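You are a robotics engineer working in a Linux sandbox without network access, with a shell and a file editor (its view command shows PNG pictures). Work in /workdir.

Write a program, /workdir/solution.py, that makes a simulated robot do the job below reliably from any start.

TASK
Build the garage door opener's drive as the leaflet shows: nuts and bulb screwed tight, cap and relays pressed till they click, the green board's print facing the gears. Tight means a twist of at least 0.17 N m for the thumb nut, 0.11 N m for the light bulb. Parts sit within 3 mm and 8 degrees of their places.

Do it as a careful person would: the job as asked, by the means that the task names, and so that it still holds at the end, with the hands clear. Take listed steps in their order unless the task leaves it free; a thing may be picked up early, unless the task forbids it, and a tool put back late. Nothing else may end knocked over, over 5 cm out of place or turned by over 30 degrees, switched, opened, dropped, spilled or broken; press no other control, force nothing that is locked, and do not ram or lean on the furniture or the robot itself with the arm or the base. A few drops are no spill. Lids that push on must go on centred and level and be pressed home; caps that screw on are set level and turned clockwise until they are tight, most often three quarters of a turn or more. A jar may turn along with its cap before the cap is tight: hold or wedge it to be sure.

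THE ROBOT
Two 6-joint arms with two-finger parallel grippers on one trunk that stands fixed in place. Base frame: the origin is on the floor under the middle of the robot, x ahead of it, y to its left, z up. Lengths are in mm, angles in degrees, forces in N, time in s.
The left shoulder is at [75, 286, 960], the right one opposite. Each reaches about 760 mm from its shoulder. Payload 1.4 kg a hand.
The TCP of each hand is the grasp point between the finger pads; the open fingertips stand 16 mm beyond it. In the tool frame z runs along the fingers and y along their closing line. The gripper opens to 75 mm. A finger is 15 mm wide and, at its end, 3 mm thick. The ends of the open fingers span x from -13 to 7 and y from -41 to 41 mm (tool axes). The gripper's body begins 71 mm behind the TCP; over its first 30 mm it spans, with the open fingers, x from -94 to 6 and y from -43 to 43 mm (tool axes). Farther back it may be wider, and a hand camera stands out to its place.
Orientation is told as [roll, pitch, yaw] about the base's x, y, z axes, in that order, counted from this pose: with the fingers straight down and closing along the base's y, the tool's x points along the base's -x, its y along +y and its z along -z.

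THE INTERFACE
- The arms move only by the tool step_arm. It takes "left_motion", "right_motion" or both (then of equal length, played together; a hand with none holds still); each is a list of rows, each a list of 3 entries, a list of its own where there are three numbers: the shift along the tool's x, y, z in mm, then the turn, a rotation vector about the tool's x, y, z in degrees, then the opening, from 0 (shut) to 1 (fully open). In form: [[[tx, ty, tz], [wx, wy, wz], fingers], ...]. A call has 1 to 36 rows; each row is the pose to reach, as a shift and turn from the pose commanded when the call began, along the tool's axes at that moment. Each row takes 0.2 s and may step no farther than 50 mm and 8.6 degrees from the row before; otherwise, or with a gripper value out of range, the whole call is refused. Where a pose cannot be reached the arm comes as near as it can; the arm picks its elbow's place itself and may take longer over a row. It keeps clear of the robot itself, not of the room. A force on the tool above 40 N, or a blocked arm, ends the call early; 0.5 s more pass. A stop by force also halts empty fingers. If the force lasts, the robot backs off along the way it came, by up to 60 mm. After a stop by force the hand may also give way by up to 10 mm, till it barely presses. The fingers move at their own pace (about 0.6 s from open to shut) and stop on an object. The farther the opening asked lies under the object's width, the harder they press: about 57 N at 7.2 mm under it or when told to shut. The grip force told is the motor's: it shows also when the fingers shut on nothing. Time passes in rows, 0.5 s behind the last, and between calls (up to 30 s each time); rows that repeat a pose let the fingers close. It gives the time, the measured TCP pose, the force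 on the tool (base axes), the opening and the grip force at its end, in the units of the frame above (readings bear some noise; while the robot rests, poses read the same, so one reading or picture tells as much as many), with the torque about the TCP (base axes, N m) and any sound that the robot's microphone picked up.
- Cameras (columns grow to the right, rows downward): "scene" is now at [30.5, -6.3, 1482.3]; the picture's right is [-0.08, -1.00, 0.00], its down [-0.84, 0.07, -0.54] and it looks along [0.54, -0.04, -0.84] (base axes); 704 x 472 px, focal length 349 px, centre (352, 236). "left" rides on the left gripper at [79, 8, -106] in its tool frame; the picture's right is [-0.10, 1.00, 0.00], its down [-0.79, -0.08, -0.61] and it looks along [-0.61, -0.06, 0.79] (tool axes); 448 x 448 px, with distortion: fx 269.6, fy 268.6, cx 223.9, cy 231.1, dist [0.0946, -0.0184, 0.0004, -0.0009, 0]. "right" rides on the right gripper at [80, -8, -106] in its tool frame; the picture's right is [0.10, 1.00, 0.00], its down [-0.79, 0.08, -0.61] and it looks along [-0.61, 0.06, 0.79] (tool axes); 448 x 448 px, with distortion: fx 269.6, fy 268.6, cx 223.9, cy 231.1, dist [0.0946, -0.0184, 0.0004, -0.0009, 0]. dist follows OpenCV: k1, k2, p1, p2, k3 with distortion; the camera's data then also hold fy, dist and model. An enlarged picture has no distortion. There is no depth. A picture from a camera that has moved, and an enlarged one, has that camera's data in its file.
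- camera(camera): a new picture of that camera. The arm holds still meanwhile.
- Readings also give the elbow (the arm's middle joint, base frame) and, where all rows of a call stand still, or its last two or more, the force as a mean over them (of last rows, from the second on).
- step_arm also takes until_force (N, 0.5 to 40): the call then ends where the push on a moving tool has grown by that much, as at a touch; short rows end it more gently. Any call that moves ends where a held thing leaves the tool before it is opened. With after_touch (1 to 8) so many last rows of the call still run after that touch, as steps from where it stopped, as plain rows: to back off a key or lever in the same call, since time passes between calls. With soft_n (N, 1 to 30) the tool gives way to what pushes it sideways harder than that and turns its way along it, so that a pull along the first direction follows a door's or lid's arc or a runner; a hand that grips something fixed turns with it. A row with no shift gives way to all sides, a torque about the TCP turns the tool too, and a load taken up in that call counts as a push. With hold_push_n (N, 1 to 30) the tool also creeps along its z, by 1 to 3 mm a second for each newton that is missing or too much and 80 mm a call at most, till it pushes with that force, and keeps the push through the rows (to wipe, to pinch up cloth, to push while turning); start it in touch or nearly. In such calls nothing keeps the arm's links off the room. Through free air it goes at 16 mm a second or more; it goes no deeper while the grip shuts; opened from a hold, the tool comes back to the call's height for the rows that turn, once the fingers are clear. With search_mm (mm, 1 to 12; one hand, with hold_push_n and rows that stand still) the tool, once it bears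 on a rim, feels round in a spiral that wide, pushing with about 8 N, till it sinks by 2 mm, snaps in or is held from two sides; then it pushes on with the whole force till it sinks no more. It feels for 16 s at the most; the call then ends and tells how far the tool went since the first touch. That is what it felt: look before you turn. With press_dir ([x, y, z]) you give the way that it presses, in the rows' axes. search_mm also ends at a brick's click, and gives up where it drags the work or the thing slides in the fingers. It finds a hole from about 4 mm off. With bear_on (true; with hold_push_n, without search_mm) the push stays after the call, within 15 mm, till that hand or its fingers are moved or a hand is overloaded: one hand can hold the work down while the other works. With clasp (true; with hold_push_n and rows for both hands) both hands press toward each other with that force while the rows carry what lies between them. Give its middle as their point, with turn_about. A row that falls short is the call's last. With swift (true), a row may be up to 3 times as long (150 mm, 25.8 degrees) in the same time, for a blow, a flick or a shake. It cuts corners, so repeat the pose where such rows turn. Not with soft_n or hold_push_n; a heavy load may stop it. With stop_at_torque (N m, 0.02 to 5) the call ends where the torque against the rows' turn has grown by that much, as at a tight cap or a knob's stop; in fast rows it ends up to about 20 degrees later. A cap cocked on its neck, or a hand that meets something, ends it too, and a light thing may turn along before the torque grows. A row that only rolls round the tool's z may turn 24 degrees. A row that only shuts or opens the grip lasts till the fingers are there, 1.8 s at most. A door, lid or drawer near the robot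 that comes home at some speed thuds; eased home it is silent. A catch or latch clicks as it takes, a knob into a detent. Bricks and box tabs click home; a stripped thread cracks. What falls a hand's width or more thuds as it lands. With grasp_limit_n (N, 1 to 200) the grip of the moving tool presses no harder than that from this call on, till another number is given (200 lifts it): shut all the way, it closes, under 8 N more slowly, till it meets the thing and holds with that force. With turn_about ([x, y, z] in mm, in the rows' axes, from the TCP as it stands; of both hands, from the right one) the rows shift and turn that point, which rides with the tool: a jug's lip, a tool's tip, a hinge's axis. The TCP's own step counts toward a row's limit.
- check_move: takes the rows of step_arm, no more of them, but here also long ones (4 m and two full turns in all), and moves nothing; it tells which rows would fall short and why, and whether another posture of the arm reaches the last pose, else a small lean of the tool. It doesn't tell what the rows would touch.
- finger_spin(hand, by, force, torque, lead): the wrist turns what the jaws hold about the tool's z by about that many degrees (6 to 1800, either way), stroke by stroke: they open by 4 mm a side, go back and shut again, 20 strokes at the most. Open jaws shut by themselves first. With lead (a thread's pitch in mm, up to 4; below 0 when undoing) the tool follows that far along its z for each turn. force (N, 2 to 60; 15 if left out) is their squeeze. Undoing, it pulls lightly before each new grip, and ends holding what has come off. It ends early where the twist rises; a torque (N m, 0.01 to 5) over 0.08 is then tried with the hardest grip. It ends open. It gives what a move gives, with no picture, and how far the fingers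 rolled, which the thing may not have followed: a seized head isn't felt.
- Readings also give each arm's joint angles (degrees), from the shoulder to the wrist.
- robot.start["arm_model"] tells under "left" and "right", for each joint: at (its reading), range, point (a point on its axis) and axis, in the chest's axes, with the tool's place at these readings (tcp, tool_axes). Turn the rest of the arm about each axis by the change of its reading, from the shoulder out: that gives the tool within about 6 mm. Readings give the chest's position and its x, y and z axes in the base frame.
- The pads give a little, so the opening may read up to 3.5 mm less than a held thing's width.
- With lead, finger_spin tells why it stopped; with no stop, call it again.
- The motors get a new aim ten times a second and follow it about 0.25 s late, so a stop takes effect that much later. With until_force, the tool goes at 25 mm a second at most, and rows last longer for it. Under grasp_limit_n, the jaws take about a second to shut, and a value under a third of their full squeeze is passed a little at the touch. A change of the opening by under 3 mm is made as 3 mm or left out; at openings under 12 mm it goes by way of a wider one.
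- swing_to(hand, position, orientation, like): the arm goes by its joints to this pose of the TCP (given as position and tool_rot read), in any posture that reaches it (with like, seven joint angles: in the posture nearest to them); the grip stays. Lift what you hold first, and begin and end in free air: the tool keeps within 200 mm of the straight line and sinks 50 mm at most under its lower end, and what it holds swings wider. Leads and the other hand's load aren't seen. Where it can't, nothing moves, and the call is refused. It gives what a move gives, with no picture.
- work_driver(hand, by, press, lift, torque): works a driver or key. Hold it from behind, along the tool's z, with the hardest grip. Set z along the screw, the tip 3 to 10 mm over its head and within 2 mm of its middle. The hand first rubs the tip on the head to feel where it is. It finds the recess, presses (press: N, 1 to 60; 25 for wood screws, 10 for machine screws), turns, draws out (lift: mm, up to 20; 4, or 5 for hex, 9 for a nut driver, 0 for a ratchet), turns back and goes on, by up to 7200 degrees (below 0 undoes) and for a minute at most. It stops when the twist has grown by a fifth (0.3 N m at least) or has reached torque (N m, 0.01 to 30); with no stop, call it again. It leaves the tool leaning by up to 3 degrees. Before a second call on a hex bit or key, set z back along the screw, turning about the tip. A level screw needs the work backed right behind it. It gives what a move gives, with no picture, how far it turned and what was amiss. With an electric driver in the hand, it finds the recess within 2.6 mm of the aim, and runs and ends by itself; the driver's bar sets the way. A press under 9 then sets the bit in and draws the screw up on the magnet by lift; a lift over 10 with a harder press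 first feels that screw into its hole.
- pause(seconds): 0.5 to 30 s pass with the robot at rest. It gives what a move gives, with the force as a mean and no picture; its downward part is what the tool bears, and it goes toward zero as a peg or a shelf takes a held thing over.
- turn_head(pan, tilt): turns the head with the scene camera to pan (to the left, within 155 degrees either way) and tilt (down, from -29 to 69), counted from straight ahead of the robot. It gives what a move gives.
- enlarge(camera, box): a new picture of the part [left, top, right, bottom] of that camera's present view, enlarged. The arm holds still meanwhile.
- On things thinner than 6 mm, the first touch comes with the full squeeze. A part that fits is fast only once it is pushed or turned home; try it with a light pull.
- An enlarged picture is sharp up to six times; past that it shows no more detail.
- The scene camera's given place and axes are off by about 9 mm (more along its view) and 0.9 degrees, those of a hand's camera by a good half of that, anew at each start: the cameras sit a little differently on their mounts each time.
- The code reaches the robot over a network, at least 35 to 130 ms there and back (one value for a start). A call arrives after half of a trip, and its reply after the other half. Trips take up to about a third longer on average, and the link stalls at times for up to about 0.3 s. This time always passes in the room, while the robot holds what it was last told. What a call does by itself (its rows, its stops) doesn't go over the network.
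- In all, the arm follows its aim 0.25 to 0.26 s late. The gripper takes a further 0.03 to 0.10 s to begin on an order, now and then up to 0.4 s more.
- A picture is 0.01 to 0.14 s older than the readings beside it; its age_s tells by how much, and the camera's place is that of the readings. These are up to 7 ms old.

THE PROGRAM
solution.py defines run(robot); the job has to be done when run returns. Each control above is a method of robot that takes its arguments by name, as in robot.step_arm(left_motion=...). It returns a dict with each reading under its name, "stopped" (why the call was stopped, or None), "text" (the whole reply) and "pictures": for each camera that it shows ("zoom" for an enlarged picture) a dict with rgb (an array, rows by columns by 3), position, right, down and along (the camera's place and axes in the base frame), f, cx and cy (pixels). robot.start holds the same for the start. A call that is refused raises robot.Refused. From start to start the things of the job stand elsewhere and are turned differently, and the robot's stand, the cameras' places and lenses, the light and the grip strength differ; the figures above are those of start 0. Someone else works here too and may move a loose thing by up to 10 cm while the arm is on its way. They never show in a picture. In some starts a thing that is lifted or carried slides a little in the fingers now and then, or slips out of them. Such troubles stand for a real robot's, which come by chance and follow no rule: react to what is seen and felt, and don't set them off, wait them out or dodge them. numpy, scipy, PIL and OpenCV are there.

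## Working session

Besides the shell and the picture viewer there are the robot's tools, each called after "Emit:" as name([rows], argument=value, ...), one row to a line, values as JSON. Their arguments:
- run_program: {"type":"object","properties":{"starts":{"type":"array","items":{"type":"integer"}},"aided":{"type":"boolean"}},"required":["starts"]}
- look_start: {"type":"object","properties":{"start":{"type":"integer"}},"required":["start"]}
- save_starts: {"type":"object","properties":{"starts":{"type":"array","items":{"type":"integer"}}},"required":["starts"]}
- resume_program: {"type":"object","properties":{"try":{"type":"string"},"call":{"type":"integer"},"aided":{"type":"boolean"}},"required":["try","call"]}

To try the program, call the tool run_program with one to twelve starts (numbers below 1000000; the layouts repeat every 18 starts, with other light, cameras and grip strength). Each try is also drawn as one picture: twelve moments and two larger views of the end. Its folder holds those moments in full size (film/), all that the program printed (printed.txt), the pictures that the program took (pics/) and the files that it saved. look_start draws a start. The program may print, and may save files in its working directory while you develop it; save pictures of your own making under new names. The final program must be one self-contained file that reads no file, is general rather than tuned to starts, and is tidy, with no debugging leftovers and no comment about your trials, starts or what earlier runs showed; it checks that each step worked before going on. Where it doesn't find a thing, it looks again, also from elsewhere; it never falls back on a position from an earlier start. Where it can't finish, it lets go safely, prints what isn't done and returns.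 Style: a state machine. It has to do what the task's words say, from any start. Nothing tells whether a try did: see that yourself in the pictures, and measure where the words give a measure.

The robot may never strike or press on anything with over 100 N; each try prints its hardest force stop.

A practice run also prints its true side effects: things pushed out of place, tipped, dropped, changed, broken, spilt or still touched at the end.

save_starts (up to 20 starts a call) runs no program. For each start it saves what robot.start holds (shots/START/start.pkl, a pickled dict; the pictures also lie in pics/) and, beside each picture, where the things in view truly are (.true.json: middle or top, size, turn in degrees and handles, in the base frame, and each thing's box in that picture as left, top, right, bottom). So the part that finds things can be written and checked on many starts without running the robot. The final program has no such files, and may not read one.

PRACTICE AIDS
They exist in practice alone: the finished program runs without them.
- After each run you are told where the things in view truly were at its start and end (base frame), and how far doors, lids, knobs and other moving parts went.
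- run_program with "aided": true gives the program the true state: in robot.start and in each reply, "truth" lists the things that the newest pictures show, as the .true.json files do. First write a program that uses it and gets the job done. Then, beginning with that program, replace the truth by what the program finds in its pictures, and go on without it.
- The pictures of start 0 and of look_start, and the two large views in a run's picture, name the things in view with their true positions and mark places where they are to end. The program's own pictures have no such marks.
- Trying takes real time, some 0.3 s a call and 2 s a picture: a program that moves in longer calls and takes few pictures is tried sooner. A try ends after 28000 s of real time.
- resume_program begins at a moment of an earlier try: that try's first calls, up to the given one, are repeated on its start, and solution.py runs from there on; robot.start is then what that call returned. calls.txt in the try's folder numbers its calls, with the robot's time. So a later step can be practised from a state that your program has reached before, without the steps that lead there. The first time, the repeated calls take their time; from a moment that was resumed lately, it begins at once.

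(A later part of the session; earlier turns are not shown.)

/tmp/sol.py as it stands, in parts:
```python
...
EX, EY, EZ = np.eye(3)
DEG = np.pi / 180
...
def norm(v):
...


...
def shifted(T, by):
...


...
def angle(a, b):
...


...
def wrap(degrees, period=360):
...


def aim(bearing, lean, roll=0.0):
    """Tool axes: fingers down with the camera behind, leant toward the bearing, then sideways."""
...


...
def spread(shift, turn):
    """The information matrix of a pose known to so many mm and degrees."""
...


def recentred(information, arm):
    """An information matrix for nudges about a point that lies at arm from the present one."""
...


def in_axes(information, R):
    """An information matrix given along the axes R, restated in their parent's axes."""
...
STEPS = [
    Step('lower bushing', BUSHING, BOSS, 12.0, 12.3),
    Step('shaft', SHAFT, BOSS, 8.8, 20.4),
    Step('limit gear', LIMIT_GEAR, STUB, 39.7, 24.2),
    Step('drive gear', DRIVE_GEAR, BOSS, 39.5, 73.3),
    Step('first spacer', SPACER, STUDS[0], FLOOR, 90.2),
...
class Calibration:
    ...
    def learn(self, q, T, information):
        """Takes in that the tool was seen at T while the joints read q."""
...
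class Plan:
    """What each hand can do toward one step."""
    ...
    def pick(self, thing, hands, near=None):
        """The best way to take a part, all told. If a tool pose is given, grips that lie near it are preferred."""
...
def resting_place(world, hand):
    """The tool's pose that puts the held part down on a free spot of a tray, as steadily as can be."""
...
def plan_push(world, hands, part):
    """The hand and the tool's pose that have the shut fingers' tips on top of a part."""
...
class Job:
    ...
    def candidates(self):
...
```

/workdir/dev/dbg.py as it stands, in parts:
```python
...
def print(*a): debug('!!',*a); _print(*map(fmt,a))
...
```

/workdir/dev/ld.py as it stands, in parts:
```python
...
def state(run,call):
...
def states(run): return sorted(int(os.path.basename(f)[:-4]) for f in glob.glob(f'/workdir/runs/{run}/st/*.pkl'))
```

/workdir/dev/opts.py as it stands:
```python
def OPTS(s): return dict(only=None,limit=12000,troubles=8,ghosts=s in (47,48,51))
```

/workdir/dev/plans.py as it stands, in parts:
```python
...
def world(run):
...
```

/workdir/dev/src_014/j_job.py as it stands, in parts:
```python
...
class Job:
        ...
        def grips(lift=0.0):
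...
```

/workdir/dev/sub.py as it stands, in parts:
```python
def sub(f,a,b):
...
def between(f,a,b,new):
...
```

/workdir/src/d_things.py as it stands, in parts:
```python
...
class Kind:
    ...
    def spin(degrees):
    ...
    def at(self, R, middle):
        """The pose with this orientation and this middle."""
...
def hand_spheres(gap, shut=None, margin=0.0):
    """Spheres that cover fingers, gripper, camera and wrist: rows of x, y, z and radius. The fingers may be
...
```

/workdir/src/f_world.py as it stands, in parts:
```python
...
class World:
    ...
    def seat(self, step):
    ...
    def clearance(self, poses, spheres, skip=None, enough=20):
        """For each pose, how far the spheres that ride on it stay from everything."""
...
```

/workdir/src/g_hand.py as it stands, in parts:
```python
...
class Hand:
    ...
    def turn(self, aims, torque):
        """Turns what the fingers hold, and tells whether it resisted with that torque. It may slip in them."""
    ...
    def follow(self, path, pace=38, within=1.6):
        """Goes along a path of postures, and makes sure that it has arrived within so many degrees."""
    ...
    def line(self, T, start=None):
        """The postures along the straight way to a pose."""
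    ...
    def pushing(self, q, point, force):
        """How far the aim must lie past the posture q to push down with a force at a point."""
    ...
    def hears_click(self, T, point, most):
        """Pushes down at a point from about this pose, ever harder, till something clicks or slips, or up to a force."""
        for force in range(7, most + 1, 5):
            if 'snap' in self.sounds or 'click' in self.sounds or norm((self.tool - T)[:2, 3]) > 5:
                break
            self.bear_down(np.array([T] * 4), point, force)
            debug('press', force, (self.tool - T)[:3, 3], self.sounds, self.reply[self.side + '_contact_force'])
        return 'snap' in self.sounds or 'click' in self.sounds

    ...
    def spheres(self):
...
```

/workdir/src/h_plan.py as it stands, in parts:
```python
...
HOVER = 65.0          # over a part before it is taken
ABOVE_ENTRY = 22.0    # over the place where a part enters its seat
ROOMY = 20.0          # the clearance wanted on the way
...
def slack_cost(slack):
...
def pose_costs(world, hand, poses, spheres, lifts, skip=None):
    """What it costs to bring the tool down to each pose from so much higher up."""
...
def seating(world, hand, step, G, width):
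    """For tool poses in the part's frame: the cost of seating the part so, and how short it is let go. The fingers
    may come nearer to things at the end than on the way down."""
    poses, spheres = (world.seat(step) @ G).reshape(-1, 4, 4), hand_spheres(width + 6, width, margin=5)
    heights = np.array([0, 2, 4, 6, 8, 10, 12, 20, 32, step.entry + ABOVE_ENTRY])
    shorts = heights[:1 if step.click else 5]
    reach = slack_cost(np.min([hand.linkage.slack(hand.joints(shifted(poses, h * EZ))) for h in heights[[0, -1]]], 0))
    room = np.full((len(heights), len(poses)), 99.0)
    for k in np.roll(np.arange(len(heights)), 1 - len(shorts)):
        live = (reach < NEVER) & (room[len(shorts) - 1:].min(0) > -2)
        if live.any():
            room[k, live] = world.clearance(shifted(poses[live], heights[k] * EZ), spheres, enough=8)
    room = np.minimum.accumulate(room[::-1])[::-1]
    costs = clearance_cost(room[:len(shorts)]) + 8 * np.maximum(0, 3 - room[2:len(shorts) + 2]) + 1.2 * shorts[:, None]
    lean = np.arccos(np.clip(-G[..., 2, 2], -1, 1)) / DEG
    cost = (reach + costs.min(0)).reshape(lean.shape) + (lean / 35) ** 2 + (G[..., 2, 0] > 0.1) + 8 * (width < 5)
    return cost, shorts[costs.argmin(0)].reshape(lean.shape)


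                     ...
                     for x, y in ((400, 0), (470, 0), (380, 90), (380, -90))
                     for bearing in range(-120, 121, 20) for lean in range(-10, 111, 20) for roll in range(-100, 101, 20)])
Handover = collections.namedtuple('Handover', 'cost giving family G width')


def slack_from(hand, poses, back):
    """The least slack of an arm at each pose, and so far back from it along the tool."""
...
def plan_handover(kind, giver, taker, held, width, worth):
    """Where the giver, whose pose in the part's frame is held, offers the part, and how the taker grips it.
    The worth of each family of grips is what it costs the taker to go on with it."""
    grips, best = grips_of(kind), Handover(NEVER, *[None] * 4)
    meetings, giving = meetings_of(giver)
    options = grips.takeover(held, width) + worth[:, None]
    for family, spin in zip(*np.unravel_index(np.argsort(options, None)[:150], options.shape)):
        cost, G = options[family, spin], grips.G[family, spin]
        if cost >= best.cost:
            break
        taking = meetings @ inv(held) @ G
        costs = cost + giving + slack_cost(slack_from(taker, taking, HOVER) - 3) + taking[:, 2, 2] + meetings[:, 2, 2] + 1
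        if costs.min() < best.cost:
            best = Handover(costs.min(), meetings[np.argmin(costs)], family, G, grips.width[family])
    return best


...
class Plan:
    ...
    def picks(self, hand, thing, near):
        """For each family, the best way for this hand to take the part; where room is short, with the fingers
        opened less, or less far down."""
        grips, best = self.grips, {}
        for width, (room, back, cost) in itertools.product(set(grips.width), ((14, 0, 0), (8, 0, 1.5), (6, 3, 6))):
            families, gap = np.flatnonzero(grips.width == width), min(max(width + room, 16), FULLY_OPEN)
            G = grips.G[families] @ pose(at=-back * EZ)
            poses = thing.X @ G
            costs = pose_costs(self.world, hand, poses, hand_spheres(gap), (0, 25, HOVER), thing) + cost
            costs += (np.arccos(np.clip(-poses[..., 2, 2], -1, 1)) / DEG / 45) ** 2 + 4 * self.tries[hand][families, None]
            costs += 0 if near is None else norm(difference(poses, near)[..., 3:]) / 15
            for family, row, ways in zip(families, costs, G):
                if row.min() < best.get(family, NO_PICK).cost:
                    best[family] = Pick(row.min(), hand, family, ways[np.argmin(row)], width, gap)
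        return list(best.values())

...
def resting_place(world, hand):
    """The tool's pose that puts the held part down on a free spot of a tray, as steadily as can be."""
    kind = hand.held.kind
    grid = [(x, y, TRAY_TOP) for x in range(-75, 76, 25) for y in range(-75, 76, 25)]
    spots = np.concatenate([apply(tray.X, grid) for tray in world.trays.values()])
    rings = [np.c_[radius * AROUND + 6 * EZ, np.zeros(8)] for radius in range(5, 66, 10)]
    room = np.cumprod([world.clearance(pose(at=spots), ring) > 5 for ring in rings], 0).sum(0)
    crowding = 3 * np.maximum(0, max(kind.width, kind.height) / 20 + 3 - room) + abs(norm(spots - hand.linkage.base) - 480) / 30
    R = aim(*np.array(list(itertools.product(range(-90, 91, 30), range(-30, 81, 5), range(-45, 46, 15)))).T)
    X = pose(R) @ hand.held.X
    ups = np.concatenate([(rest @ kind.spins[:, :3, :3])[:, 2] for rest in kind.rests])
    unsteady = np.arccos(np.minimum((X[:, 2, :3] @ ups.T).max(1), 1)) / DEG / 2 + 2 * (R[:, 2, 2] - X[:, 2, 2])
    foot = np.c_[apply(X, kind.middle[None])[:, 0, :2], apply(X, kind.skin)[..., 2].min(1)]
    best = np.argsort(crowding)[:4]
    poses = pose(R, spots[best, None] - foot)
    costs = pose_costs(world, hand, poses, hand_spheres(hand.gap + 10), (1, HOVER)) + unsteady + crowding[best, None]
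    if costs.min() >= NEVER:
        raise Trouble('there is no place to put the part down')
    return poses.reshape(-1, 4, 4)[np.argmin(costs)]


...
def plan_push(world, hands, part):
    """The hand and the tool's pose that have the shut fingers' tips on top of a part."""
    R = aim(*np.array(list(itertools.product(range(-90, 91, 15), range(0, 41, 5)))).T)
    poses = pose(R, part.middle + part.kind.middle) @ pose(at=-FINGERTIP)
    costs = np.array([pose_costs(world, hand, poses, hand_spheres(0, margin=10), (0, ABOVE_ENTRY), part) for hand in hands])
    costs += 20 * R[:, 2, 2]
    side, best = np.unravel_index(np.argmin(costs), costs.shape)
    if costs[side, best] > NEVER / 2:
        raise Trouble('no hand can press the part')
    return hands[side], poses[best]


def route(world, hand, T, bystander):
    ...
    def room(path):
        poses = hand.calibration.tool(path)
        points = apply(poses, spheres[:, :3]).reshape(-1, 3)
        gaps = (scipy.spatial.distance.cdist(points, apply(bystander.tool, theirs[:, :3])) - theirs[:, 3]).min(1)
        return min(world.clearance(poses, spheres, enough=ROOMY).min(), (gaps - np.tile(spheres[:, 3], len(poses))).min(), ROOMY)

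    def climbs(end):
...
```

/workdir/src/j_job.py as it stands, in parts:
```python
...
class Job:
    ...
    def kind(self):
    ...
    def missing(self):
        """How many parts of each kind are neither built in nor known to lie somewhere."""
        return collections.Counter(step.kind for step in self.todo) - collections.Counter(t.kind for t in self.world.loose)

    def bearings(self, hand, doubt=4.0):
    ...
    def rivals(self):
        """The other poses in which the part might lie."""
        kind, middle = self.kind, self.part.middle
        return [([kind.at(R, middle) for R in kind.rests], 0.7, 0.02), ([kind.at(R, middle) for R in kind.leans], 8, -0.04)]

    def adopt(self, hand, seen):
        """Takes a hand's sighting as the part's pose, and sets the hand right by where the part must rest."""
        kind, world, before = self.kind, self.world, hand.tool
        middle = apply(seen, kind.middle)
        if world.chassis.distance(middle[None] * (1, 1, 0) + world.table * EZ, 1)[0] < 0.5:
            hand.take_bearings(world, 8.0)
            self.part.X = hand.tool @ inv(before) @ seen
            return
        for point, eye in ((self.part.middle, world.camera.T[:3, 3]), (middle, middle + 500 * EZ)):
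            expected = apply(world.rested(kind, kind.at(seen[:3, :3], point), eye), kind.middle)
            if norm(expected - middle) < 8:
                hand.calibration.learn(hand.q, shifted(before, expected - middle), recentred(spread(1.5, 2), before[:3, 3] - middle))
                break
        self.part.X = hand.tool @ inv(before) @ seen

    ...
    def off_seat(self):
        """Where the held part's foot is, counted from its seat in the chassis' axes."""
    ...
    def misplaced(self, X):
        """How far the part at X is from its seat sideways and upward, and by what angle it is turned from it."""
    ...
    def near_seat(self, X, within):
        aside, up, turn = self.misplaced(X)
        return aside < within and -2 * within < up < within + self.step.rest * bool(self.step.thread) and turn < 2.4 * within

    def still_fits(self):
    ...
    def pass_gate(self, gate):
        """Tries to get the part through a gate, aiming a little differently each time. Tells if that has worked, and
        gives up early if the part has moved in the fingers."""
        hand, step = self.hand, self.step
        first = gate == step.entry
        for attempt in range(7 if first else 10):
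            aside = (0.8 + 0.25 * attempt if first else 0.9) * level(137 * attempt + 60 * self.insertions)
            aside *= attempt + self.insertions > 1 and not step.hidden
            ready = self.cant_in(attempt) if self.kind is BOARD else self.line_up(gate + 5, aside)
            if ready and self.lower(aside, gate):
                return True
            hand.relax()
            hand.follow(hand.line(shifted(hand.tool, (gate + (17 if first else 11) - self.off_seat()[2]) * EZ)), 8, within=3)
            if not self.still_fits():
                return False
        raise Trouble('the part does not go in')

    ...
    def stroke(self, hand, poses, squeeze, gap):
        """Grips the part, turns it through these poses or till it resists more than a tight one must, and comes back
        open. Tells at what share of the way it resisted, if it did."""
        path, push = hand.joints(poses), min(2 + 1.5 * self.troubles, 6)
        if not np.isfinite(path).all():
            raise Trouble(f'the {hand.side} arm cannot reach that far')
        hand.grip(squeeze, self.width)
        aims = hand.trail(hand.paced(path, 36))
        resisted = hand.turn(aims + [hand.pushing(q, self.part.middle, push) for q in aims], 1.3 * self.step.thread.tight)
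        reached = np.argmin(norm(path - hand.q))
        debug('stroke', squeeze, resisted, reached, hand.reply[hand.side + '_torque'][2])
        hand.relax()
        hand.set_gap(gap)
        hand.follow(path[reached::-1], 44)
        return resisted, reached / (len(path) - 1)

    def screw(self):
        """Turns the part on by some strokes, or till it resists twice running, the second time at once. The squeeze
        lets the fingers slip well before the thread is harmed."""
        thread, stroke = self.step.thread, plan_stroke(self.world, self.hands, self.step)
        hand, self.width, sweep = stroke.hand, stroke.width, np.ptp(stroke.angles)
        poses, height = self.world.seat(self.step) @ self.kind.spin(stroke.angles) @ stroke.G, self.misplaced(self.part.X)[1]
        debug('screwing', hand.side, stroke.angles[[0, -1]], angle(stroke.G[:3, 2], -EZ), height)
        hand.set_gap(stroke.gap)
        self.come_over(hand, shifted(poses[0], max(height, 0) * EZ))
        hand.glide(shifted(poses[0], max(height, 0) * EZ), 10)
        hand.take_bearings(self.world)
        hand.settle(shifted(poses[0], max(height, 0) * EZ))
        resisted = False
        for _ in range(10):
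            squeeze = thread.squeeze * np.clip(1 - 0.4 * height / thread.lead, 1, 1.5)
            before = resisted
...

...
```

```bash
cd /workdir/dev; export OMP_NUM_THREADS=1; python - <<'E'
from sub import *
A,B,C,D,F,G,H,J='a_geometry.py','b_shape.py','c_vision.py','d_things.py','f_world.py','g_hand.py','h_plan.py','j_job.py'
sub(G,'"""Pushes down at a point from about this pose, ever harder, till something clicks or slips, or up to a force."""','"""Pushes down at a point from about this pose, ever harder up to a force, till something clicks or slips."""')
sub(H,"""                     for bearing in range(-120, 121, 20) for lean in range(-10, 111, 20) for roll in range(-100, 101, 20)])
""","""                     for bearing in range(-120, 121, 20) for lean in range(-10, 111, 20)
                     for roll in range(-100, 101, 20)])
""")
sub(H,"""        costs = cost + giving + slack_cost(slack_from(taker, taking, HOVER) - 3) + taking[:, 2, 2] + meetings[:, 2, 2] + 1
""","""        upward = taking[:, 2, 2] + meetings[:, 2, 2] + 1
        costs = cost + giving + slack_cost(slack_from(taker, taking, HOVER) - 3) + upward
""")
sub(H,"""            costs += (np.arccos(np.clip(-poses[..., 2, 2], -1, 1)) / DEG / 45) ** 2 + 4 * self.tries[hand][families, None]
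""","""            costs += (angle(poses[..., :3, 2], -EZ) / 45) ** 2 + 4 * self.tries[hand][families, None]
""")
sub(H,"lean = np.arccos(np.clip(-G[..., 2, 2], -1, 1)) / DEG","lean = angle(G[..., :3, 2], -EZ)")
sub(H,"""    crowding = 3 * np.maximum(0, max(kind.width, kind.height) / 20 + 3 - room) + abs(norm(spots - hand.linkage.base) - 480) / 30
""","""    crowding = 3 * np.maximum(0, max(kind.width, kind.height) / 20 + 3 - room)
    crowding += abs(norm(spots - hand.linkage.base) - 480) / 30
""")
sub(H,"""    costs = np.array([pose_costs(world, hand, poses, hand_spheres(0, margin=10), (0, ABOVE_ENTRY), part) for hand in hands])
    costs += 20 * R[:, 2, 2]
""","""    spheres = hand_spheres(0, margin=10)
    costs = [pose_costs(world, hand, poses, spheres, (0, ABOVE_ENTRY), part) for hand in hands] + 20 * R[:, 2, 2]
""")
sub(H,"""        return min(world.clearance(poses, spheres, enough=ROOMY).min(), (gaps - np.tile(spheres[:, 3], len(poses))).min(), ROOMY)
""","""        gaps -= np.tile(spheres[:, 3], len(poses))
        return min(world.clearance(poses, spheres, enough=ROOMY).min(), gaps.min(), ROOMY)
""")
sub(J,"""        return collections.Counter(step.kind for step in self.todo) - collections.Counter(t.kind for t in self.world.loose)
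""","""        wanted = collections.Counter(step.kind for step in self.todo)
        return wanted - collections.Counter(thing.kind for thing in self.world.loose)
""")
sub(J,"""        return [([kind.at(R, middle) for R in kind.rests], 0.7, 0.02), ([kind.at(R, middle) for R in kind.leans], 8, -0.04)]
""","""        return [([kind.at(R, middle) for R in kind.rests], 0.7, 0.02),
                ([kind.at(R, middle) for R in kind.leans], 8, -0.04)]
""")
sub(J,"""                hand.calibration.learn(hand.q, shifted(before, expected - middle), recentred(spread(1.5, 2), before[:3, 3] - middle))
""","""                information = recentred(spread(1.5, 2), before[:3, 3] - middle)
                hand.calibration.learn(hand.q, shifted(before, expected - middle), information)
""")
sub(J,"""        return aside < within and -2 * within < up < within + self.step.rest * bool(self.step.thread) and turn < 2.4 * within
""","""        highest = within + (self.step.rest if self.step.thread else 0)
        return aside < within and -2 * within < up < highest and turn < 2.4 * within
""")
sub(J,"""            hand.follow(hand.line(shifted(hand.tool, (gate + (17 if first else 11) - self.off_seat()[2]) * EZ)), 8, within=3)
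""","""            rise = gate + (17 if first else 11) - self.off_seat()[2]
            hand.follow(hand.line(shifted(hand.tool, rise * EZ)), 8, within=3)
""")
sub(J,"""        resisted = hand.turn(aims + [hand.pushing(q, self.part.middle, push) for q in aims], 1.3 * self.step.thread.tight)
""","""        aims += [hand.pushing(q, self.part.middle, push) for q in aims]
        resisted = hand.turn(aims, 1.3 * self.step.thread.tight)
""")
sub(J,"""        poses, height = self.world.seat(self.step) @ self.kind.spin(stroke.angles) @ stroke.G, self.misplaced(self.part.X)[1]
""","""        poses = self.world.seat(self.step) @ self.kind.spin(stroke.angles) @ stroke.G
        height = self.misplaced(self.part.X)[1]
""")
E
python build.py /tmp/sol.py; python - <<'E'
# unused names
import ast,re
s=open('/tmp/sol.py').read(); t=ast.parse(s)
names=[n.name for n in ast.walk(t) if isinstance(n,(ast.FunctionDef,ast.ClassDef))]
for n in t.body:
    if isinstance(n,ast.Assign):
        names+=[x.id for tg in n.targets for x in ast.walk(tg) if isinstance(x,ast.Name)]
print([n for n in set(names) if len(re.findall(r'\b'+n+r'\b',s))<2])
for f in ast.walk(t):
    if isinstance(f,ast.FunctionDef):
        st={x.id for x in ast.walk(f) if isinstance(x,ast.Name) and isinstance(x.ctx,ast.Store)}|{a.arg for a in f.args.args}
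        ld={x.id for x in ast.walk(f) if isinstance(x,ast.Name) and isinstance(x.ctx,ast.Load)}
        u=st-ld-{'_','self'}
        if u: print(f.name,u)
attrs={x.attr for x in ast.walk(t) if isinstance(x,ast.Attribute) and isinstance(x.ctx,ast.Store)}-{x.attr for x in ast.walk(t) if isinstance(x,ast.Attribute) and isinstance(x.ctx,ast.Load)}
print(attrs)
E
```

```text
2668 lines; over 120: 0 max 120
['set_down', 'finish', 'release', 'wrap', 'inspect', 'calibrate', 'survey', 'verify', 'locate', 'recover', 'grasp', 'study', 'screw', 'approach', 'carry', 'in_axes']
set()
```

```bash
cd /workdir/dev; export OMP_NUM_THREADS=1; grep -l "wrap(\|in_axes" *.py; python - <<'E'
from sub import *
between('a_geometry.py',"def wrap(degrees","def aim(","")
between('a_geometry.py',"\n\ndef in_axes(",None,"")
E
tail -8 ../src/a_geometry.py; python build.py /tmp/sol.py; echo "def OPTS(s): return dict(only=None,limit=12000,troubles=10)" > opts.py; cat stub.py; cmp stub.py ../solution.py; cat > /tmp/a.py <<'E'
from ld import *
job=state('022_start46',786); L,R=job.hands
print(job.plan.pick(job.world.loose[0],job.hands).cost if 0 else '')
print(resting_place(job.world,R).round(1))
job=state('022_start46',states('022_start46')[-1]); 
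st=[s for s in STEPS if s.name=='second relay'][0]; th=job.world.placed[st]; print(plan_push(job.world,job.hands,th)[1].round(1))
job=state('022_start46',768); job.step=job.todo[0]; job.plan=Plan(job.world,job.hands,job.step); p=job.plan.pick(job.candidates()[0],job.hands); print(p.cost,p.hand.side,job.plan.grips.lean[p.family],p.width)
E
PYTHONPATH=$PYTHONPATH:. python /tmp/a.py; rm -rf ../runs/01[5-9]_*/pics ../runs/020_*/pics; df -h /workdir | tail -1
```

```text
    return np.diag(1 / np.r_[np.broadcast_to(shift, 3), np.broadcast_to(turn, 3)] ** 2)


def recentred(information, arm):
    """An information matrix for nudges about a point that lies at arm from the present one."""
    lever = np.eye(6)
    lever[:3, 3:] = cross(arm, np.eye(3)).T * DEG
    return lever.T @ information @ lever
2658 lines; over 120: 0 max 120
import sys,os,glob
sys.path.insert(0,'/workdir/dev')
from prog import *
def run(robot):
    s=int(os.getcwd().split('start')[-1].split('_')[0]); resume=None; only=None
    if robot.start['clock']>1:
        for d in sorted(glob.glob(f'/workdir/runs/*_start{s}')):
            if not os.path.exists(d+'/calls.txt'): continue
            for l in open(d+'/calls.txt'):
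                w=l.split()
                if len(w)>2 and w[0].isdigit() and abs(float(w[1])-robot.start['clock'])<.06 and os.path.exists(f'{d}/st/{w[0]}.pkl') and not resume: resume=f'{d}/st/{w[0]}.pkl'
        print('resume',resume); assert resume
    exec(open('/workdir/dev/opts.py').read(),globals())
    dev_run(robot,resume=resume,**OPTS(s))

[[  -0.4    0.9    0.4  474.5]
 [   0.6    0.5   -0.6 -324.3]
 [  -0.7    0.    -0.7  788.8]
 [   0.     0.     0.     1. ]]
[[ -0.3   1.    0.  431.5]
 [  1.    0.3   0.  -83.4]
 [  0.    0.   -1.  781.2]
 [  0.    0.    0.    1. ]]
56.79699144035261 right 45 60.0
/dev/vda        252G   48G   35G  59% /
```

Emit:
run_program(starts=[54,56,57,58,59,60,61,62,64,66,68,81])

```text
start 54: the program ran to its end; ended at 2360 s after 1467 calls; force stops 0; side effects: none; picture: runs/023_start54/film.png
truly, at the start (base frame, mm): opener chassis middle [517.0, -11.0, 788.0], turned -117.0 degrees; flanged bushing middle [370.0, 202.0, 760.0], turned 38.0 degrees; flanged bushing middle [385.0, 343.0, 760.0], turned 45.0 degrees; drive shaft middle [564.0, 337.0, 804.0], turned -90.0 degrees; drive gear middle [444.0, 180.0, 766.0], turned 90.0 degrees; limit gear middle [363.0, 400.0, 751.0], turned 9.0 degrees; long spacer middle [564.0, 265.0, 787.0], turned -90.0 degrees; long spacer middle [564.0, 193.0, 787.0], turned -90.0 degrees; bearing plate middle [480.0, 305.0, 763.0], turned -90.0 degrees; chain sprocket middle [351.0, -424.0, 755.0], turned -4.0 degrees; start capacitor middle [592.0, -226.0, 786.0], turned -142.0 degrees; logic board middle [557.0, -317.0, 780.0], turned -95.0 degrees; thumb nut middle [391.0, -328.0, 759.0], turned 97.0 degrees; thumb nut middle [482.0, -254.0, 759.0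], turned 25.0 degrees; shaft cap middle [578.0, -418.0, 759.0], turned 18.0 degrees; motor relay middle [364.0, -281.0, 762.0], turned -168.0 degrees
truly, at the end (base frame, mm): opener chassis middle [517.0, -11.0, 788.0], turned -117.0 degrees; flanged bushing middle [533.0, 32.0, 818.0], turned 46.0 degrees; flanged bushing middle [532.0, 32.0, 761.0], turned 62.0 degrees; drive shaft middle [532.0, 32.0, 801.0], turned -117.0 degrees; drive gear middle [533.0, 32.0, 794.0], turned 107.0 degrees; limit gear middle [491.0, 52.0, 791.0], turned -64.0 degrees; long spacer middle [552.0, 71.0, 782.0], turned -90.0 degrees; long spacer middle [513.0, -8.0, 782.0], turned -71.0 degrees; bearing plate middle [533.0, 31.0, 819.0], turned 63.0 degrees; chain sprocket middle [532.0, 32.0, 835.0], turned 135.0 degrees; start capacitor middle [459.0, -10.0, 782.0], turned 130.0 degrees; logic board middle [589.0, -19.0, 775.0], turned -117.0 degrees; thumb nut middle [513.0, -8.0, 829.0], turned -11.0 degrees; thumb nut middle [552.0, 71.0, 829.0], turned -11.0 degrees; shaft cap middle [532.0, 32.0, 851.0], turned 126.0 degrees; motor relay middle [438.0, -52.0, 771.0], turned -116.0 degrees
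failed: [] troubles: 2

start 56: the program ran to its end; ended at 1986 s after 1124 calls; force stops 0; side effects: none; picture: runs/023_start56/film.png
truly, at the start (base frame, mm): opener chassis middle [536.0, -65.0, 788.0], turned -92.0 degrees; flanged bushing middle [386.0, 163.0, 748.0], turned 28.0 degrees; flanged bushing middle [501.0, 249.0, 760.0], turned 134.0 degrees; drive shaft middle [634.0, 285.0, 804.0], turned -92.0 degrees; drive gear middle [545.0, 150.0, 766.0], turned -92.0 degrees; limit gear middle [493.0, 351.0, 751.0], turned 43.0 degrees; long spacer middle [631.0, 213.0, 787.0], turned -92.0 degrees; long spacer middle [629.0, 141.0, 787.0], turned -92.0 degrees; bearing plate middle [549.0, 256.0, 763.0], turned -92.0 degrees; chain sprocket middle [479.0, -440.0, 760.0], turned 99.0 degrees; start capacitor middle [673.0, -313.0, 775.0], turned -120.0 degrees; logic board middle [610.0, -355.0, 780.0], turned -90.0 degrees; thumb nut middle [458.0, -231.0, 752.0], turned 2.0 degrees; thumb nut middle [416.0, -309.0, 759.0], turned -26.0 degrees; shaft cap middle [548.0, -202.0, 747.0], turned 180.0 degrees; motor relay middle [543.0, -449.0, 762.0], turned -91.0 degrees
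truly, at the end (base frame, mm): opener chassis middle [536.0, -65.0, 788.0], turned -92.0 degrees; flanged bushing middle [533.0, -19.0, 818.0], turned -121.0 degrees; drive shaft middle [533.0, -20.0, 801.0], turned -140.0 degrees; drive gear middle [533.0, -19.0, 794.0], turned -49.0 degrees; limit gear middle [486.0, -18.0, 791.0], turned 30.0 degrees; long spacer middle [535.0, 24.0, 782.0], turned -124.0 degrees; long spacer middle [530.0, -63.0, 782.0], turned -63.0 degrees; bearing plate middle [532.0, -20.0, 819.0], turned -92.0 degrees; chain sprocket middle [533.0, -19.0, 835.0], turned -173.0 degrees; start capacitor middle [483.0, -89.0, 782.0], turned -122.0 degrees; logic board middle [605.0, -43.0, 775.0], turned -92.0 degrees; thumb nut middle [531.0, -64.0, 829.0], turned -156.0 degrees; thumb nut middle [534.0, 24.0, 829.0], turned -20.0 degrees; shaft cap middle [533.0, -20.0, 851.0], turned -17.0 degrees; motor relay middle [479.0, -169.0, 771.0], turned -92.0 degrees; motor relay middle [481.0, -135.0, 771.0], turned -92.0 degrees
failed: [] troubles: 0

start 57: the program ran to its end; ended at 2023 s after 1225 calls; force stops 0; side effects: none; picture: runs/023_start57/film.png
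truly, at the start (base frame, mm): opener chassis middle [540.0, -20.0, 788.0], turned -90.0 degrees; flanged bushing middle [434.0, 173.0, 760.0], turned 24.0 degrees; flanged bushing middle [522.0, 401.0, 748.0], turned 74.0 degrees; drive shaft middle [610.0, 328.0, 804.0], turned -86.0 degrees; drive gear middle [536.0, 184.0, 766.0], turned -86.0 degrees; limit gear middle [427.0, 234.0, 763.0], turned -132.0 degrees; long spacer middle [615.0, 256.0, 787.0], turned -86.0 degrees; long spacer middle [620.0, 184.0, 787.0], turned -86.0 degrees; bearing plate middle [528.0, 290.0, 763.0], turned -86.0 degrees; chain sprocket middle [398.0, -407.0, 755.0], turned -135.0 degrees; start capacitor middle [589.0, -212.0, 786.0], turned 153.0 degrees; logic board middle [610.0, -305.0, 780.0], turned -90.0 degrees; thumb nut middle [446.0, -233.0, 759.0], turned -90.0 degrees; thumb nut middle [475.0, -311.0, 759.0], turned 146.0 degrees; shaft cap middle [491.0, -358.0, 759.0], turned -170.0 degrees; motor relay middle [394.0, -275.0, 756.0], turned 165.0 degrees
truly, at the end (base frame, mm): opener chassis middle [540.0, -20.0, 788.0], turned -90.0 degrees; flanged bushing middle [535.0, 25.0, 818.0], turned 15.0 degrees; flanged bushing middle [535.0, 25.0, 761.0], turned 16.0 degrees; drive shaft middle [535.0, 26.0, 801.0], turned -131.0 degrees; drive gear middle [535.0, 26.0, 794.0], turned -32.0 degrees; limit gear middle [488.0, 25.0, 791.0], turned -148.0 degrees; long spacer middle [535.0, 69.0, 782.0], turned -72.0 degrees; long spacer middle [535.0, -19.0, 782.0], turned -58.0 degrees; bearing plate middle [534.0, 26.0, 819.0], turned -90.0 degrees; chain sprocket middle [535.0, 26.0, 835.0], turned 176.0 degrees; start capacitor middle [488.0, -46.0,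 782.0], turned 138.0 degrees; logic board middle [608.0, 5.0, 775.0], turned -90.0 degrees; thumb nut middle [535.0, 69.0, 829.0], turned -88.0 degrees; thumb nut middle [535.0, -19.0, 829.0], turned 100.0 degrees; shaft cap middle [535.0, 26.0, 851.0], turned 145.0 degrees; motor relay middle [488.0, -92.0, 771.0], turned -90.0 degrees
failed: [] troubles: 4

start 58: the program ran to its end; ended at 2038 s after 1112 calls; force stops 0; side effects: none; picture: runs/023_start58/film.png
truly, at the start (base frame, mm): opener chassis middle [494.0, 92.0, 788.0], turned -99.0 degrees; flanged bushing middle [395.0, 302.0, 760.0], turned 167.0 degrees; flanged bushing middle [391.0, 490.0, 751.0], turned 131.0 degrees; drive shaft middle [586.0, 429.0, 804.0], turned -93.0 degrees; drive gear middle [524.0, 292.0, 766.0], turned 0.0 degrees; limit gear middle [427.0, 388.0, 763.0], turned -59.0 degrees; long spacer middle [583.0, 357.0, 787.0], turned -93.0 degrees; long spacer middle [579.0, 285.0, 787.0], turned -93.0 degrees; bearing plate middle [501.0, 401.0, 763.0], turned -93.0 degrees; chain sprocket middle [394.0, -327.0, 755.0], turned 112.0 degrees; start capacitor middle [625.0, -189.0, 775.0], turned -121.0 degrees; logic board middle [560.0, -205.0, 780.0], turned -90.0 degrees; thumb nut middle [349.0, -211.0, 750.0], turned 121.0 degrees; thumb nut middle [422.0, -262.0, 759.0], turned 126.0 degrees; shaft cap middle [530.0, -265.0, 759.0], turned -142.0 degrees; motor relay middle [459.0, -97.0, 762.0], turned 88.0 degrees
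truly, at the end (base frame, mm): opener chassis middle [494.0, 92.0, 788.0], turned -99.0 degrees; flanged bushing middle [496.0, 137.0, 761.0], turned 67.0 degrees; flanged bushing middle [497.0, 138.0, 818.0], turned 37.0 degrees; drive shaft middle [497.0, 138.0, 801.0], turned -73.0 degrees; drive gear middle [497.0, 138.0, 794.0], turned 95.0 degrees; limit gear middle [450.0, 144.0, 791.0], turned -38.0 degrees; long spacer middle [490.0, 94.0, 782.0], turned -55.0 degrees; long spacer middle [503.0, 181.0, 782.0], turned -145.0 degrees; bearing plate middle [497.0, 137.0, 819.0], turned 81.0 degrees; chain sprocket middle [497.0, 138.0, 835.0], turned -119.0 degrees; start capacitor middle [439.0, 74.0, 782.0], turned 38.0 degrees; logic board middle [565.0, 107.0, 775.0], turned -99.0 degrees; thumb nut middle [503.0, 181.0, 829.0], turned 150.0 degrees; thumb nut middle [490.0, 94.0, 829.0], turned 90.0 degrees; shaft cap middle [497.0, 138.0, 851.0], turned -92.0 degrees; motor relay middle [427.0, -5.0, 771.0], turned -98.0 degrees
failed: [] troubles: 1

start 59: the program ran to its end; ended at 1939 s after 1135 calls; force stops 0; side effects: none; picture: runs/023_start59/film.png
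truly, at the start (base frame, mm): opener chassis middle [519.0, -122.0, 788.0], turned -97.0 degrees; flanged bushing middle [421.0, 69.0, 760.0], turned 90.0 degrees; flanged bushing middle [530.0, 292.0, 748.0], turned 15.0 degrees; drive shaft middle [622.0, 233.0, 804.0], turned -92.0 degrees; drive gear middle [533.0, 98.0, 766.0], turned -92.0 degrees; limit gear middle [478.0, 233.0, 763.0], turned -98.0 degrees; long spacer middle [620.0, 161.0, 787.0], turned -92.0 degrees; long spacer middle [617.0, 89.0, 787.0], turned -92.0 degrees; bearing plate middle [537.0, 204.0, 763.0], turned -92.0 degrees; chain sprocket middle [427.0, -526.0, 756.0], turned 95.0 degrees; start capacitor middle [708.0, -381.0, 775.0], turned 61.0 degrees; logic board middle [614.0, -402.0, 780.0], turned -89.0 degrees; thumb nut middle [403.0, -339.0, 751.0], turned -20.0 degrees; thumb nut middle [504.0, -431.0, 759.0], turned -21.0 degrees; shaft cap middle [424.0, -422.0, 759.0], turned 128.0 degrees; motor relay middle [484.0, -362.0, 762.0], turned -103.0 degrees
truly, at the end (base frame, mm): opener chassis middle [519.0, -122.0, 788.0], turned -96.0 degrees; flanged bushing middle [519.0, -76.0, 818.0], turned -22.0 degrees; drive gear middle [519.0, -76.0, 794.0], turned -79.0 degrees; limit gear middle [473.0, -71.0, 791.0], turned -104.0 degrees; long spacer middle [524.0, -33.0, 782.0], turned -83.0 degrees; long spacer middle [514.0, -120.0, 782.0], turned -54.0 degrees; bearing plate middle [519.0, -77.0, 819.0], turned -97.0 degrees; chain sprocket middle [519.0, -76.0, 835.0], turned -147.0 degrees; start capacitor middle [465.0, -142.0, 782.0], turned 10.0 degrees; logic board middle [589.0, -105.0, 775.0], turned -96.0 degrees; thumb nut middle [514.0, -120.0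, 829.0], turned -112.0 degrees; thumb nut middle [524.0, -33.0, 829.0], turned -67.0 degrees; shaft cap middle [519.0, -76.0, 851.0], turned 137.0 degrees; motor relay middle [459.0, -187.0, 771.0], turned -95.0 degrees; motor relay middle [456.0, -221.0, 771.0], turned -94.0 degrees; light bulb middle [590.0, -30.0, 794.0], turned 116.0 degrees
failed: [] troubles: 1

start 60: the program ran to its end; ended at 2203 s after 1225 calls; force stops 0; side effects: none; picture: runs/023_start60/film.png
truly, at the start (base frame, mm): opener chassis middle [542.0, -19.0, 788.0], turned -84.0 degrees; flanged bushing middle [438.0, 165.0, 760.0], turned -94.0 degrees; flanged bushing middle [482.0, 326.0, 760.0], turned -48.0 degrees; drive shaft middle [614.0, 337.0, 804.0], turned -90.0 degrees; drive gear middle [530.0, 199.0, 766.0], turned -90.0 degrees; limit gear middle [417.0, 360.0, 763.0], turned 108.0 degrees; long spacer middle [614.0, 265.0, 787.0], turned -90.0 degrees; long spacer middle [614.0, 193.0, 787.0], turned -90.0 degrees; bearing plate middle [530.0, 305.0, 763.0], turned -90.0 degrees; chain sprocket middle [429.0, -401.0, 760.0], turned -168.0 degrees; start capacitor middle [710.0, -259.0, 757.0], turned -85.0 degrees; logic board middle [616.0, -296.0, 780.0], turned -85.0 degrees; thumb nut middle [432.0, -190.0, 750.0], turned 74.0 degrees; thumb nut middle [544.0, -234.0, 759.0], turned 56.0 degrees; shaft cap middle [487.0, -228.0, 759.0], turned -74.0 degrees; motor relay middle [427.0, -252.0, 762.0], turned 148.0 degrees
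truly, at the end (base frame, mm): opener chassis middle [542.0, -19.0, 788.0], turned -84.0 degrees; flanged bushing middle [531.0, 26.0, 818.0], turned -102.0 degrees; flanged bushing middle [532.0, 26.0, 761.0], turned -55.0 degrees; drive shaft middle [532.0, 26.0, 801.0], turned -128.0 degrees; drive gear middle [532.0, 25.0, 794.0], turned -100.0 degrees; limit gear middle [486.0, 21.0, 791.0], turned 53.0 degrees; long spacer middle [528.0, 69.0, 782.0], turned -158.0 degrees; long spacer middle [537.0, -18.0, 782.0], turned -113.0 degrees; bearing plate middle [532.0, 26.0, 819.0], turned 96.0 degrees; chain sprocket middle [532.0, 26.0, 835.0], turned -120.0 degrees; start capacitor middle [493.0, -50.0, 782.0], turned 48.0 degrees; logic board middle [607.0, 13.0, 775.0], turned -84.0 degrees; thumb nut middle [528.0, 70.0, 829.0], turned -24.0 degrees; thumb nut middle [537.0, -18.0, 829.0], turned 17.0 degrees; shaft cap middle [532.0, 26.0, 851.0], turned -37.0 degrees; motor relay middle [427.0, -252.0, 762.0], turned 144.0 degrees
failed: ['first relay', 'second relay'] troubles: 22

start 61: the program ran to its end; ended at 2138 s after 1370 calls; force stops 0; side effects: none; picture: runs/023_start61/film.png
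truly, at the start (base frame, mm): opener chassis middle [491.0, -119.0, 788.0], turned -119.0 degrees; flanged bushing middle [421.0, 70.0, 760.0], turned 164.0 degrees; flanged bushing middle [418.0, 182.0, 760.0], turned -121.0 degrees; drive shaft middle [614.0, 237.0, 804.0], turned -90.0 degrees; drive gear middle [530.0, 99.0, 766.0], turned -90.0 degrees; limit gear middle [488.0, 301.0, 751.0], turned 171.0 degrees; long spacer middle [614.0, 165.0, 787.0], turned -90.0 degrees; long spacer middle [614.0, 93.0, 787.0], turned -90.0 degrees; bearing plate middle [530.0, 205.0, 763.0], turned -90.0 degrees; chain sprocket middle [435.0, -422.0, 760.0], turned -102.0 degrees; start capacitor middle [669.0, -282.0, 775.0], turned -152.0 degrees; logic board middle [610.0, -405.0, 780.0], turned -90.0 degrees; thumb nut middle [488.0, -308.0, 759.0], turned -180.0 degrees; thumb nut middle [546.0, -310.0, 759.0], turned 4.0 degrees; shaft cap middle [539.0, -450.0, 759.0], turned -28.0 degrees; motor relay middle [439.0, -505.0, 762.0], turned -117.0 degrees
truly, at the end (base frame, mm): opener chassis middle [490.0, -119.0, 788.0], turned -119.0 degrees; flanged bushing middle [508.0, -77.0, 818.0], turned -119.0 degrees; drive gear middle [508.0, -77.0, 794.0], turned -64.0 degrees; limit gear middle [467.0, -54.0, 791.0], turned 122.0 degrees; long spacer middle [530.0, -39.0, 782.0], turned -90.0 degrees; long spacer middle [487.0, -115.0, 782.0], turned -106.0 degrees; bearing plate middle [507.0, -77.0, 819.0], turned -119.0 degrees; chain sprocket middle [508.0, -76.0, 835.0], turned -54.0 degrees; start capacitor middle [433.0, -116.0, 782.0], turned 148.0 degrees; logic board middle [562.0, -130.0, 775.0], turned -119.0 degrees; thumb nut middle [487.0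, -115.0, 829.0], turned -165.0 degrees; thumb nut middle [529.0, -38.0, 829.0], turned 78.0 degrees; shaft cap middle [508.0, -77.0, 851.0], turned 31.0 degrees; motor relay middle [394.0, -186.0, 771.0], turned -119.0 degrees; motor relay middle [410.0, -156.0, 771.0], turned -119.0 degrees; light bulb middle [591.0, -61.0, 794.0], turned 107.0 degrees
failed: [] troubles: 2

start 62: the program ran to its end; ended at 1913 s after 1117 calls; force stops 0; side effects: none; picture: runs/023_start62/film.png
truly, at the start (base frame, mm): opener chassis middle [499.0, -76.0, 788.0], turned -94.0 degrees; flanged bushing middle [392.0, 211.0, 751.0], turned -137.0 degrees; flanged bushing middle [464.0, 175.0, 760.0], turned 137.0 degrees; drive shaft middle [614.0, 287.0, 804.0], turned -90.0 degrees; drive gear middle [530.0, 149.0, 766.0], turned -90.0 degrees; limit gear middle [468.0, 344.0, 756.0], turned -30.0 degrees; long spacer middle [614.0, 215.0, 787.0], turned -90.0 degrees; long spacer middle [614.0, 143.0, 787.0], turned -90.0 degrees; bearing plate middle [530.0, 255.0, 763.0], turned -90.0 degrees; chain sprocket middle [450.0, -464.0, 760.0], turned -11.0 degrees; start capacitor middle [712.0, -278.0, 757.0], turned -87.0 degrees; logic board middle [610.0, -355.0, 780.0], turned -90.0 degrees; thumb nut middle [490.0, -290.0, 759.0], turned -97.0 degrees; thumb nut middle [573.0, -303.0, 759.0], turned -19.0 degrees; shaft cap middle [440.0, -400.0, 759.0], turned -95.0 degrees; motor relay middle [578.0, -247.0, 762.0], turned 103.0 degrees
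truly, at the end (base frame, mm): opener chassis middle [499.0, -76.0, 788.0], turned -94.0 degrees; flanged bushing middle [497.0, -31.0, 818.0], turned 43.0 degrees; flanged bushing middle [497.0, -30.0, 761.0], turned 146.0 degrees; drive gear middle [496.0, -30.0, 794.0], turned -37.0 degrees; limit gear middle [450.0, -28.0, 791.0], turned -97.0 degrees; long spacer middle [500.0, 13.0, 782.0], turned -79.0 degrees; long spacer middle [494.0, -75.0, 782.0], turned -79.0 degrees; bearing plate middle [497.0, -31.0, 819.0], turned -94.0 degrees; chain sprocket middle [497.0, -31.0, 835.0], turned 35.0 degrees; start capacitor middle [445.0, -99.0, 782.0], turned 28.0 degrees; logic board middle [568.0, -55.0, 775.0], turned -94.0 degrees; thumb nut middle [500.0, 13.0, 829.0], turned 175.0 degrees; thumb nut middle [494.0, -75.0, 829.0], turned -95.0 degrees; shaft cap middle [496.0, -30.0, 851.0], turned -129.0 degrees; motor relay middle [440.0, -178.0, 771.0], turned -94.0 degrees; motor relay middle [442.0, -144.0, 771.0], turned -93.0 degrees
failed: [] troubles: 1

start 64: the program ran to its end; ended at 2360 s after 1331 calls; force stops 0; side effects: none; picture: runs/023_start64/film.png
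truly, at the start (base frame, mm): opener chassis middle [505.0, 16.0, 788.0], turned -100.0 degrees; flanged bushing middle [370.0, 328.0, 748.0], turned 135.0 degrees; flanged bushing middle [498.0, 440.0, 748.0], turned -91.0 degrees; drive shaft middle [614.0, 387.0, 804.0], turned -90.0 degrees; drive gear middle [530.0, 249.0, 766.0], turned -90.0 degrees; limit gear middle [418.0, 416.0, 763.0], turned 114.0 degrees; long spacer middle [614.0, 315.0, 787.0], turned -90.0 degrees; long spacer middle [614.0, 243.0, 787.0], turned -90.0 degrees; bearing plate middle [530.0, 355.0, 763.0], turned -90.0 degrees; chain sprocket middle [454.0, -362.0, 760.0], turned -91.0 degrees; start capacitor middle [701.0, -208.0, 757.0], turned 90.0 degrees; logic board middle [610.0, -255.0, 780.0], turned -90.0 degrees; thumb nut middle [459.0, -217.0, 759.0], turned -85.0 degrees; thumb nut middle [577.0, -309.0, 759.0], turned -76.0 degrees; shaft cap middle [526.0, -376.0, 752.0], turned 1.0 degrees; motor relay middle [517.0, -191.0, 762.0], turned -113.0 degrees
truly, at the end (base frame, mm): opener chassis middle [504.0, 16.0, 788.0], turned -100.0 degrees; flanged bushing middle [507.0, 62.0, 818.0], turned 140.0 degrees; flanged bushing middle [506.0, 62.0, 761.0], turned 80.0 degrees; drive shaft middle [507.0, 62.0, 801.0], turned -176.0 degrees; drive gear middle [507.0, 62.0, 794.0], turned -31.0 degrees; limit gear middle [461.0, 69.0, 791.0], turned 161.0 degrees; long spacer middle [500.0, 18.0, 782.0], turned -54.0 degrees; long spacer middle [514.0, 105.0, 782.0], turned -127.0 degrees; bearing plate middle [507.0, 62.0, 819.0], turned -99.0 degrees; chain sprocket middle [507.0, 62.0, 835.0], turned -75.0 degrees; start capacitor middle [449.0, -1.0, 782.0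], turned 30.0 degrees; logic board middle [576.0, 30.0, 775.0], turned -99.0 degrees; thumb nut middle [514.0, 105.0, 829.0], turned -102.0 degrees; thumb nut middle [499.0, 18.0, 829.0], turned -86.0 degrees; shaft cap middle [507.0, 62.0, 851.0], turned 145.0 degrees; motor relay middle [441.0, -46.0, 771.0], turned -99.0 degrees
failed: [] troubles: 2

start 66: the program ran to its end; ended at 1715 s after 1030 calls; force stops 0; side effects: none; picture: runs/023_start66/film.png
truly, at the start (base frame, mm): opener chassis middle [508.0, -90.0, 788.0], turned -85.0 degrees; flanged bushing middle [554.0, 131.0, 760.0], turned -86.0 degrees; flanged bushing middle [467.0, 240.0, 760.0], turned -108.0 degrees; drive shaft middle [614.0, 287.0, 804.0], turned -90.0 degrees; drive gear middle [398.0, 279.0, 763.0], turned -85.0 degrees; limit gear middle [524.0, 364.0, 751.0], turned -156.0 degrees; long spacer middle [614.0, 215.0, 787.0], turned -90.0 degrees; long spacer middle [614.0, 143.0, 787.0], turned -90.0 degrees; bearing plate middle [530.0, 255.0, 763.0], turned -90.0 degrees; chain sprocket middle [439.0, -450.0, 760.0], turned 175.0 degrees; start capacitor middle [695.0, -376.0, 775.0], turned -62.0 degrees; logic board middle [610.0, -355.0, 780.0], turned -90.0 degrees; thumb nut middle [548.0, -453.0, 759.0], turned -135.0 degrees; thumb nut middle [561.0, -404.0, 759.0], turned 134.0 degrees; shaft cap middle [451.0, -273.0, 759.0], turned -139.0 degrees; motor relay middle [452.0, -318.0, 762.0], turned -94.0 degrees
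truly, at the end (base frame, mm): opener chassis middle [508.0, -90.0, 788.0], turned -85.0 degrees; flanged bushing middle [498.0, -46.0, 818.0], turned -78.0 degrees; flanged bushing middle [498.0, -46.0, 761.0], turned -85.0 degrees; drive shaft middle [498.0, -46.0, 801.0], turned -145.0 degrees; drive gear middle [498.0, -47.0, 794.0], turned -3.0 degrees; limit gear middle [453.0, -50.0, 791.0], turned -167.0 degrees; long spacer middle [495.0, -2.0, 782.0], turned -121.0 degrees; long spacer middle [504.0, -90.0, 782.0], turned -36.0 degrees; bearing plate middle [499.0, -45.0, 819.0], turned -85.0 degrees; chain sprocket middle [498.0, -46.0, 835.0], turned -165.0 degrees; start capacitor middle [460.0, -121.0, 782.0], turned -72.0 degrees; logic board middle [573.0, -58.0, 775.0], turned -85.0 degrees; thumb nut middle [495.0, -2.0, 829.0], turned -161.0 degrees; thumb nut middle [503.0, -90.0, 829.0], turned -159.0 degrees; shaft cap middle [498.0, -46.0, 851.0], turned -74.0 degrees; motor relay middle [463.0, -167.0, 771.0], turned -86.0 degrees
failed: [] troubles: 1

start 68: the program ran to its end; ended at 2295 s after 1396 calls; force stops 0; side effects: none; picture: runs/023_start68/film.png
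truly, at the start (base frame, mm): opener chassis middle [525.0, 59.0, 788.0], turned -87.0 degrees; flanged bushing middle [414.0, 295.0, 760.0], turned 131.0 degrees; flanged bushing middle [427.0, 409.0, 760.0], turned 168.0 degrees; drive shaft middle [614.0, 436.0, 804.0], turned -92.0 degrees; drive gear middle [502.0, 299.0, 766.0], turned 73.0 degrees; limit gear middle [470.0, 501.0, 751.0], turned 129.0 degrees; long spacer middle [611.0, 364.0, 787.0], turned -92.0 degrees; long spacer middle [609.0, 292.0, 787.0], turned -92.0 degrees; bearing plate middle [529.0, 406.0, 763.0], turned -92.0 degrees; chain sprocket middle [417.0, -262.0, 760.0], turned 93.0 degrees; start capacitor middle [700.0, -215.0, 758.0], turned 88.0 degrees; logic board middle [610.0, -205.0, 780.0], turned -90.0 degrees; thumb nut middle [533.0, -293.0, 759.0], turned -151.0 degrees; thumb nut middle [458.0, -326.0, 750.0], turned 165.0 degrees; shaft cap middle [500.0, -102.0, 759.0], turned 19.0 degrees; motor relay middle [565.0, -187.0, 762.0], turned -97.0 degrees
truly, at the end (base frame, mm): opener chassis middle [525.0, 59.0, 788.0], turned -87.0 degrees; flanged bushing middle [517.0, 104.0, 761.0], turned 75.0 degrees; flanged bushing middle [517.0, 104.0, 818.0], turned 141.0 degrees; drive shaft middle [517.0, 104.0, 801.0], turned -177.0 degrees; drive gear middle [517.0, 104.0, 794.0], turned 107.0 degrees; limit gear middle [471.0, 102.0, 791.0], turned 45.0 degrees; long spacer middle [520.0, 60.0, 782.0], turned -56.0 degrees; long spacer middle [515.0, 148.0, 782.0], turned -145.0 degrees; bearing plate middle [517.0, 105.0, 819.0], turned 93.0 degrees; chain sprocket middle [517.0, 104.0, 835.0], turned 87.0 degrees; start capacitor middle [474.0, 31.0, 782.0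], turned 44.0 degrees; logic board middle [591.0, 88.0, 775.0], turned -87.0 degrees; thumb nut middle [520.0, 60.0, 829.0], turned 153.0 degrees; thumb nut middle [515.0, 148.0, 836.0], turned -94.0 degrees; shaft cap middle [517.0, 104.0, 851.0], turned 97.0 degrees; motor relay middle [478.0, -49.0, 771.0], turned -88.0 degrees
failed: ['first thumb nut'] troubles: 12

start 81: the program ran to its end; ended at 1877 s after 1061 calls; force stops 0; side effects: none; picture: runs/023_start81/film.png
truly, at the start (base frame, mm): opener chassis middle [465.0, 167.0, 788.0], turned -5.0 degrees; flanged bushing middle [385.0, 331.0, 760.0], turned -97.0 degrees; flanged bushing middle [414.0, 420.0, 760.0], turned 30.0 degrees; drive shaft middle [570.0, 486.0, 804.0], turned -89.0 degrees; drive gear middle [514.0, 320.0, 766.0], turned 73.0 degrees; limit gear middle [602.0, 554.0, 751.0], turned -8.0 degrees; long spacer middle [571.0, 414.0, 787.0], turned -89.0 degrees; long spacer middle [573.0, 342.0, 787.0], turned -89.0 degrees; bearing plate middle [487.0, 452.0, 763.0], turned -89.0 degrees; chain sprocket middle [465.0, -274.0, 760.0], turned 47.0 degrees; start capacitor middle [598.0, -95.0, 786.0], turned -133.0 degrees; logic board middle [569.0, -167.0, 780.0], turned -86.0 degrees; thumb nut middle [428.0, -185.0, 759.0], turned -63.0 degrees; thumb nut middle [354.0, -107.0, 750.0], turned -150.0 degrees; shaft cap middle [523.0, -104.0, 759.0], turned -3.0 degrees; motor relay middle [411.0, -104.0, 762.0], turned 9.0 degrees
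truly, at the end (base frame, mm): opener chassis middle [465.0, 167.0, 788.0], turned -4.0 degrees; flanged bushing middle [420.0, 165.0, 818.0], turned 31.0 degrees; drive shaft middle [419.0, 165.0, 801.0], turned -93.0 degrees; drive gear middle [420.0, 166.0, 794.0], turned 133.0 degrees; limit gear middle [416.0, 119.0, 791.0], turned -32.0 degrees; long spacer middle [463.0, 162.0, 782.0], turned -93.0 degrees; long spacer middle [376.0, 168.0, 782.0], turned -78.0 degrees; bearing plate middle [420.0, 165.0, 819.0], turned -5.0 degrees; chain sprocket middle [419.0, 166.0, 835.0], turned 81.0 degrees; start capacitor middle [486.0, 113.0, 782.0], turned -108.0 degrees; logic board middle [445.0, 236.0, 775.0], turned -4.0 degrees; thumb nut middle [463.0, 162.0, 829.0], turned -39.0 degrees; thumb nut middle [375.0, 169.0, 829.0], turned 173.0 degrees; shaft cap middle [419.0, 165.0, 851.0], turned -8.0 degrees; motor relay middle [566.0, 107.0, 771.0], turned -5.0 degrees; motor relay middle [532.0, 109.0, 771.0], turned 176.0 degrees
failed: [] troubles: 1
```

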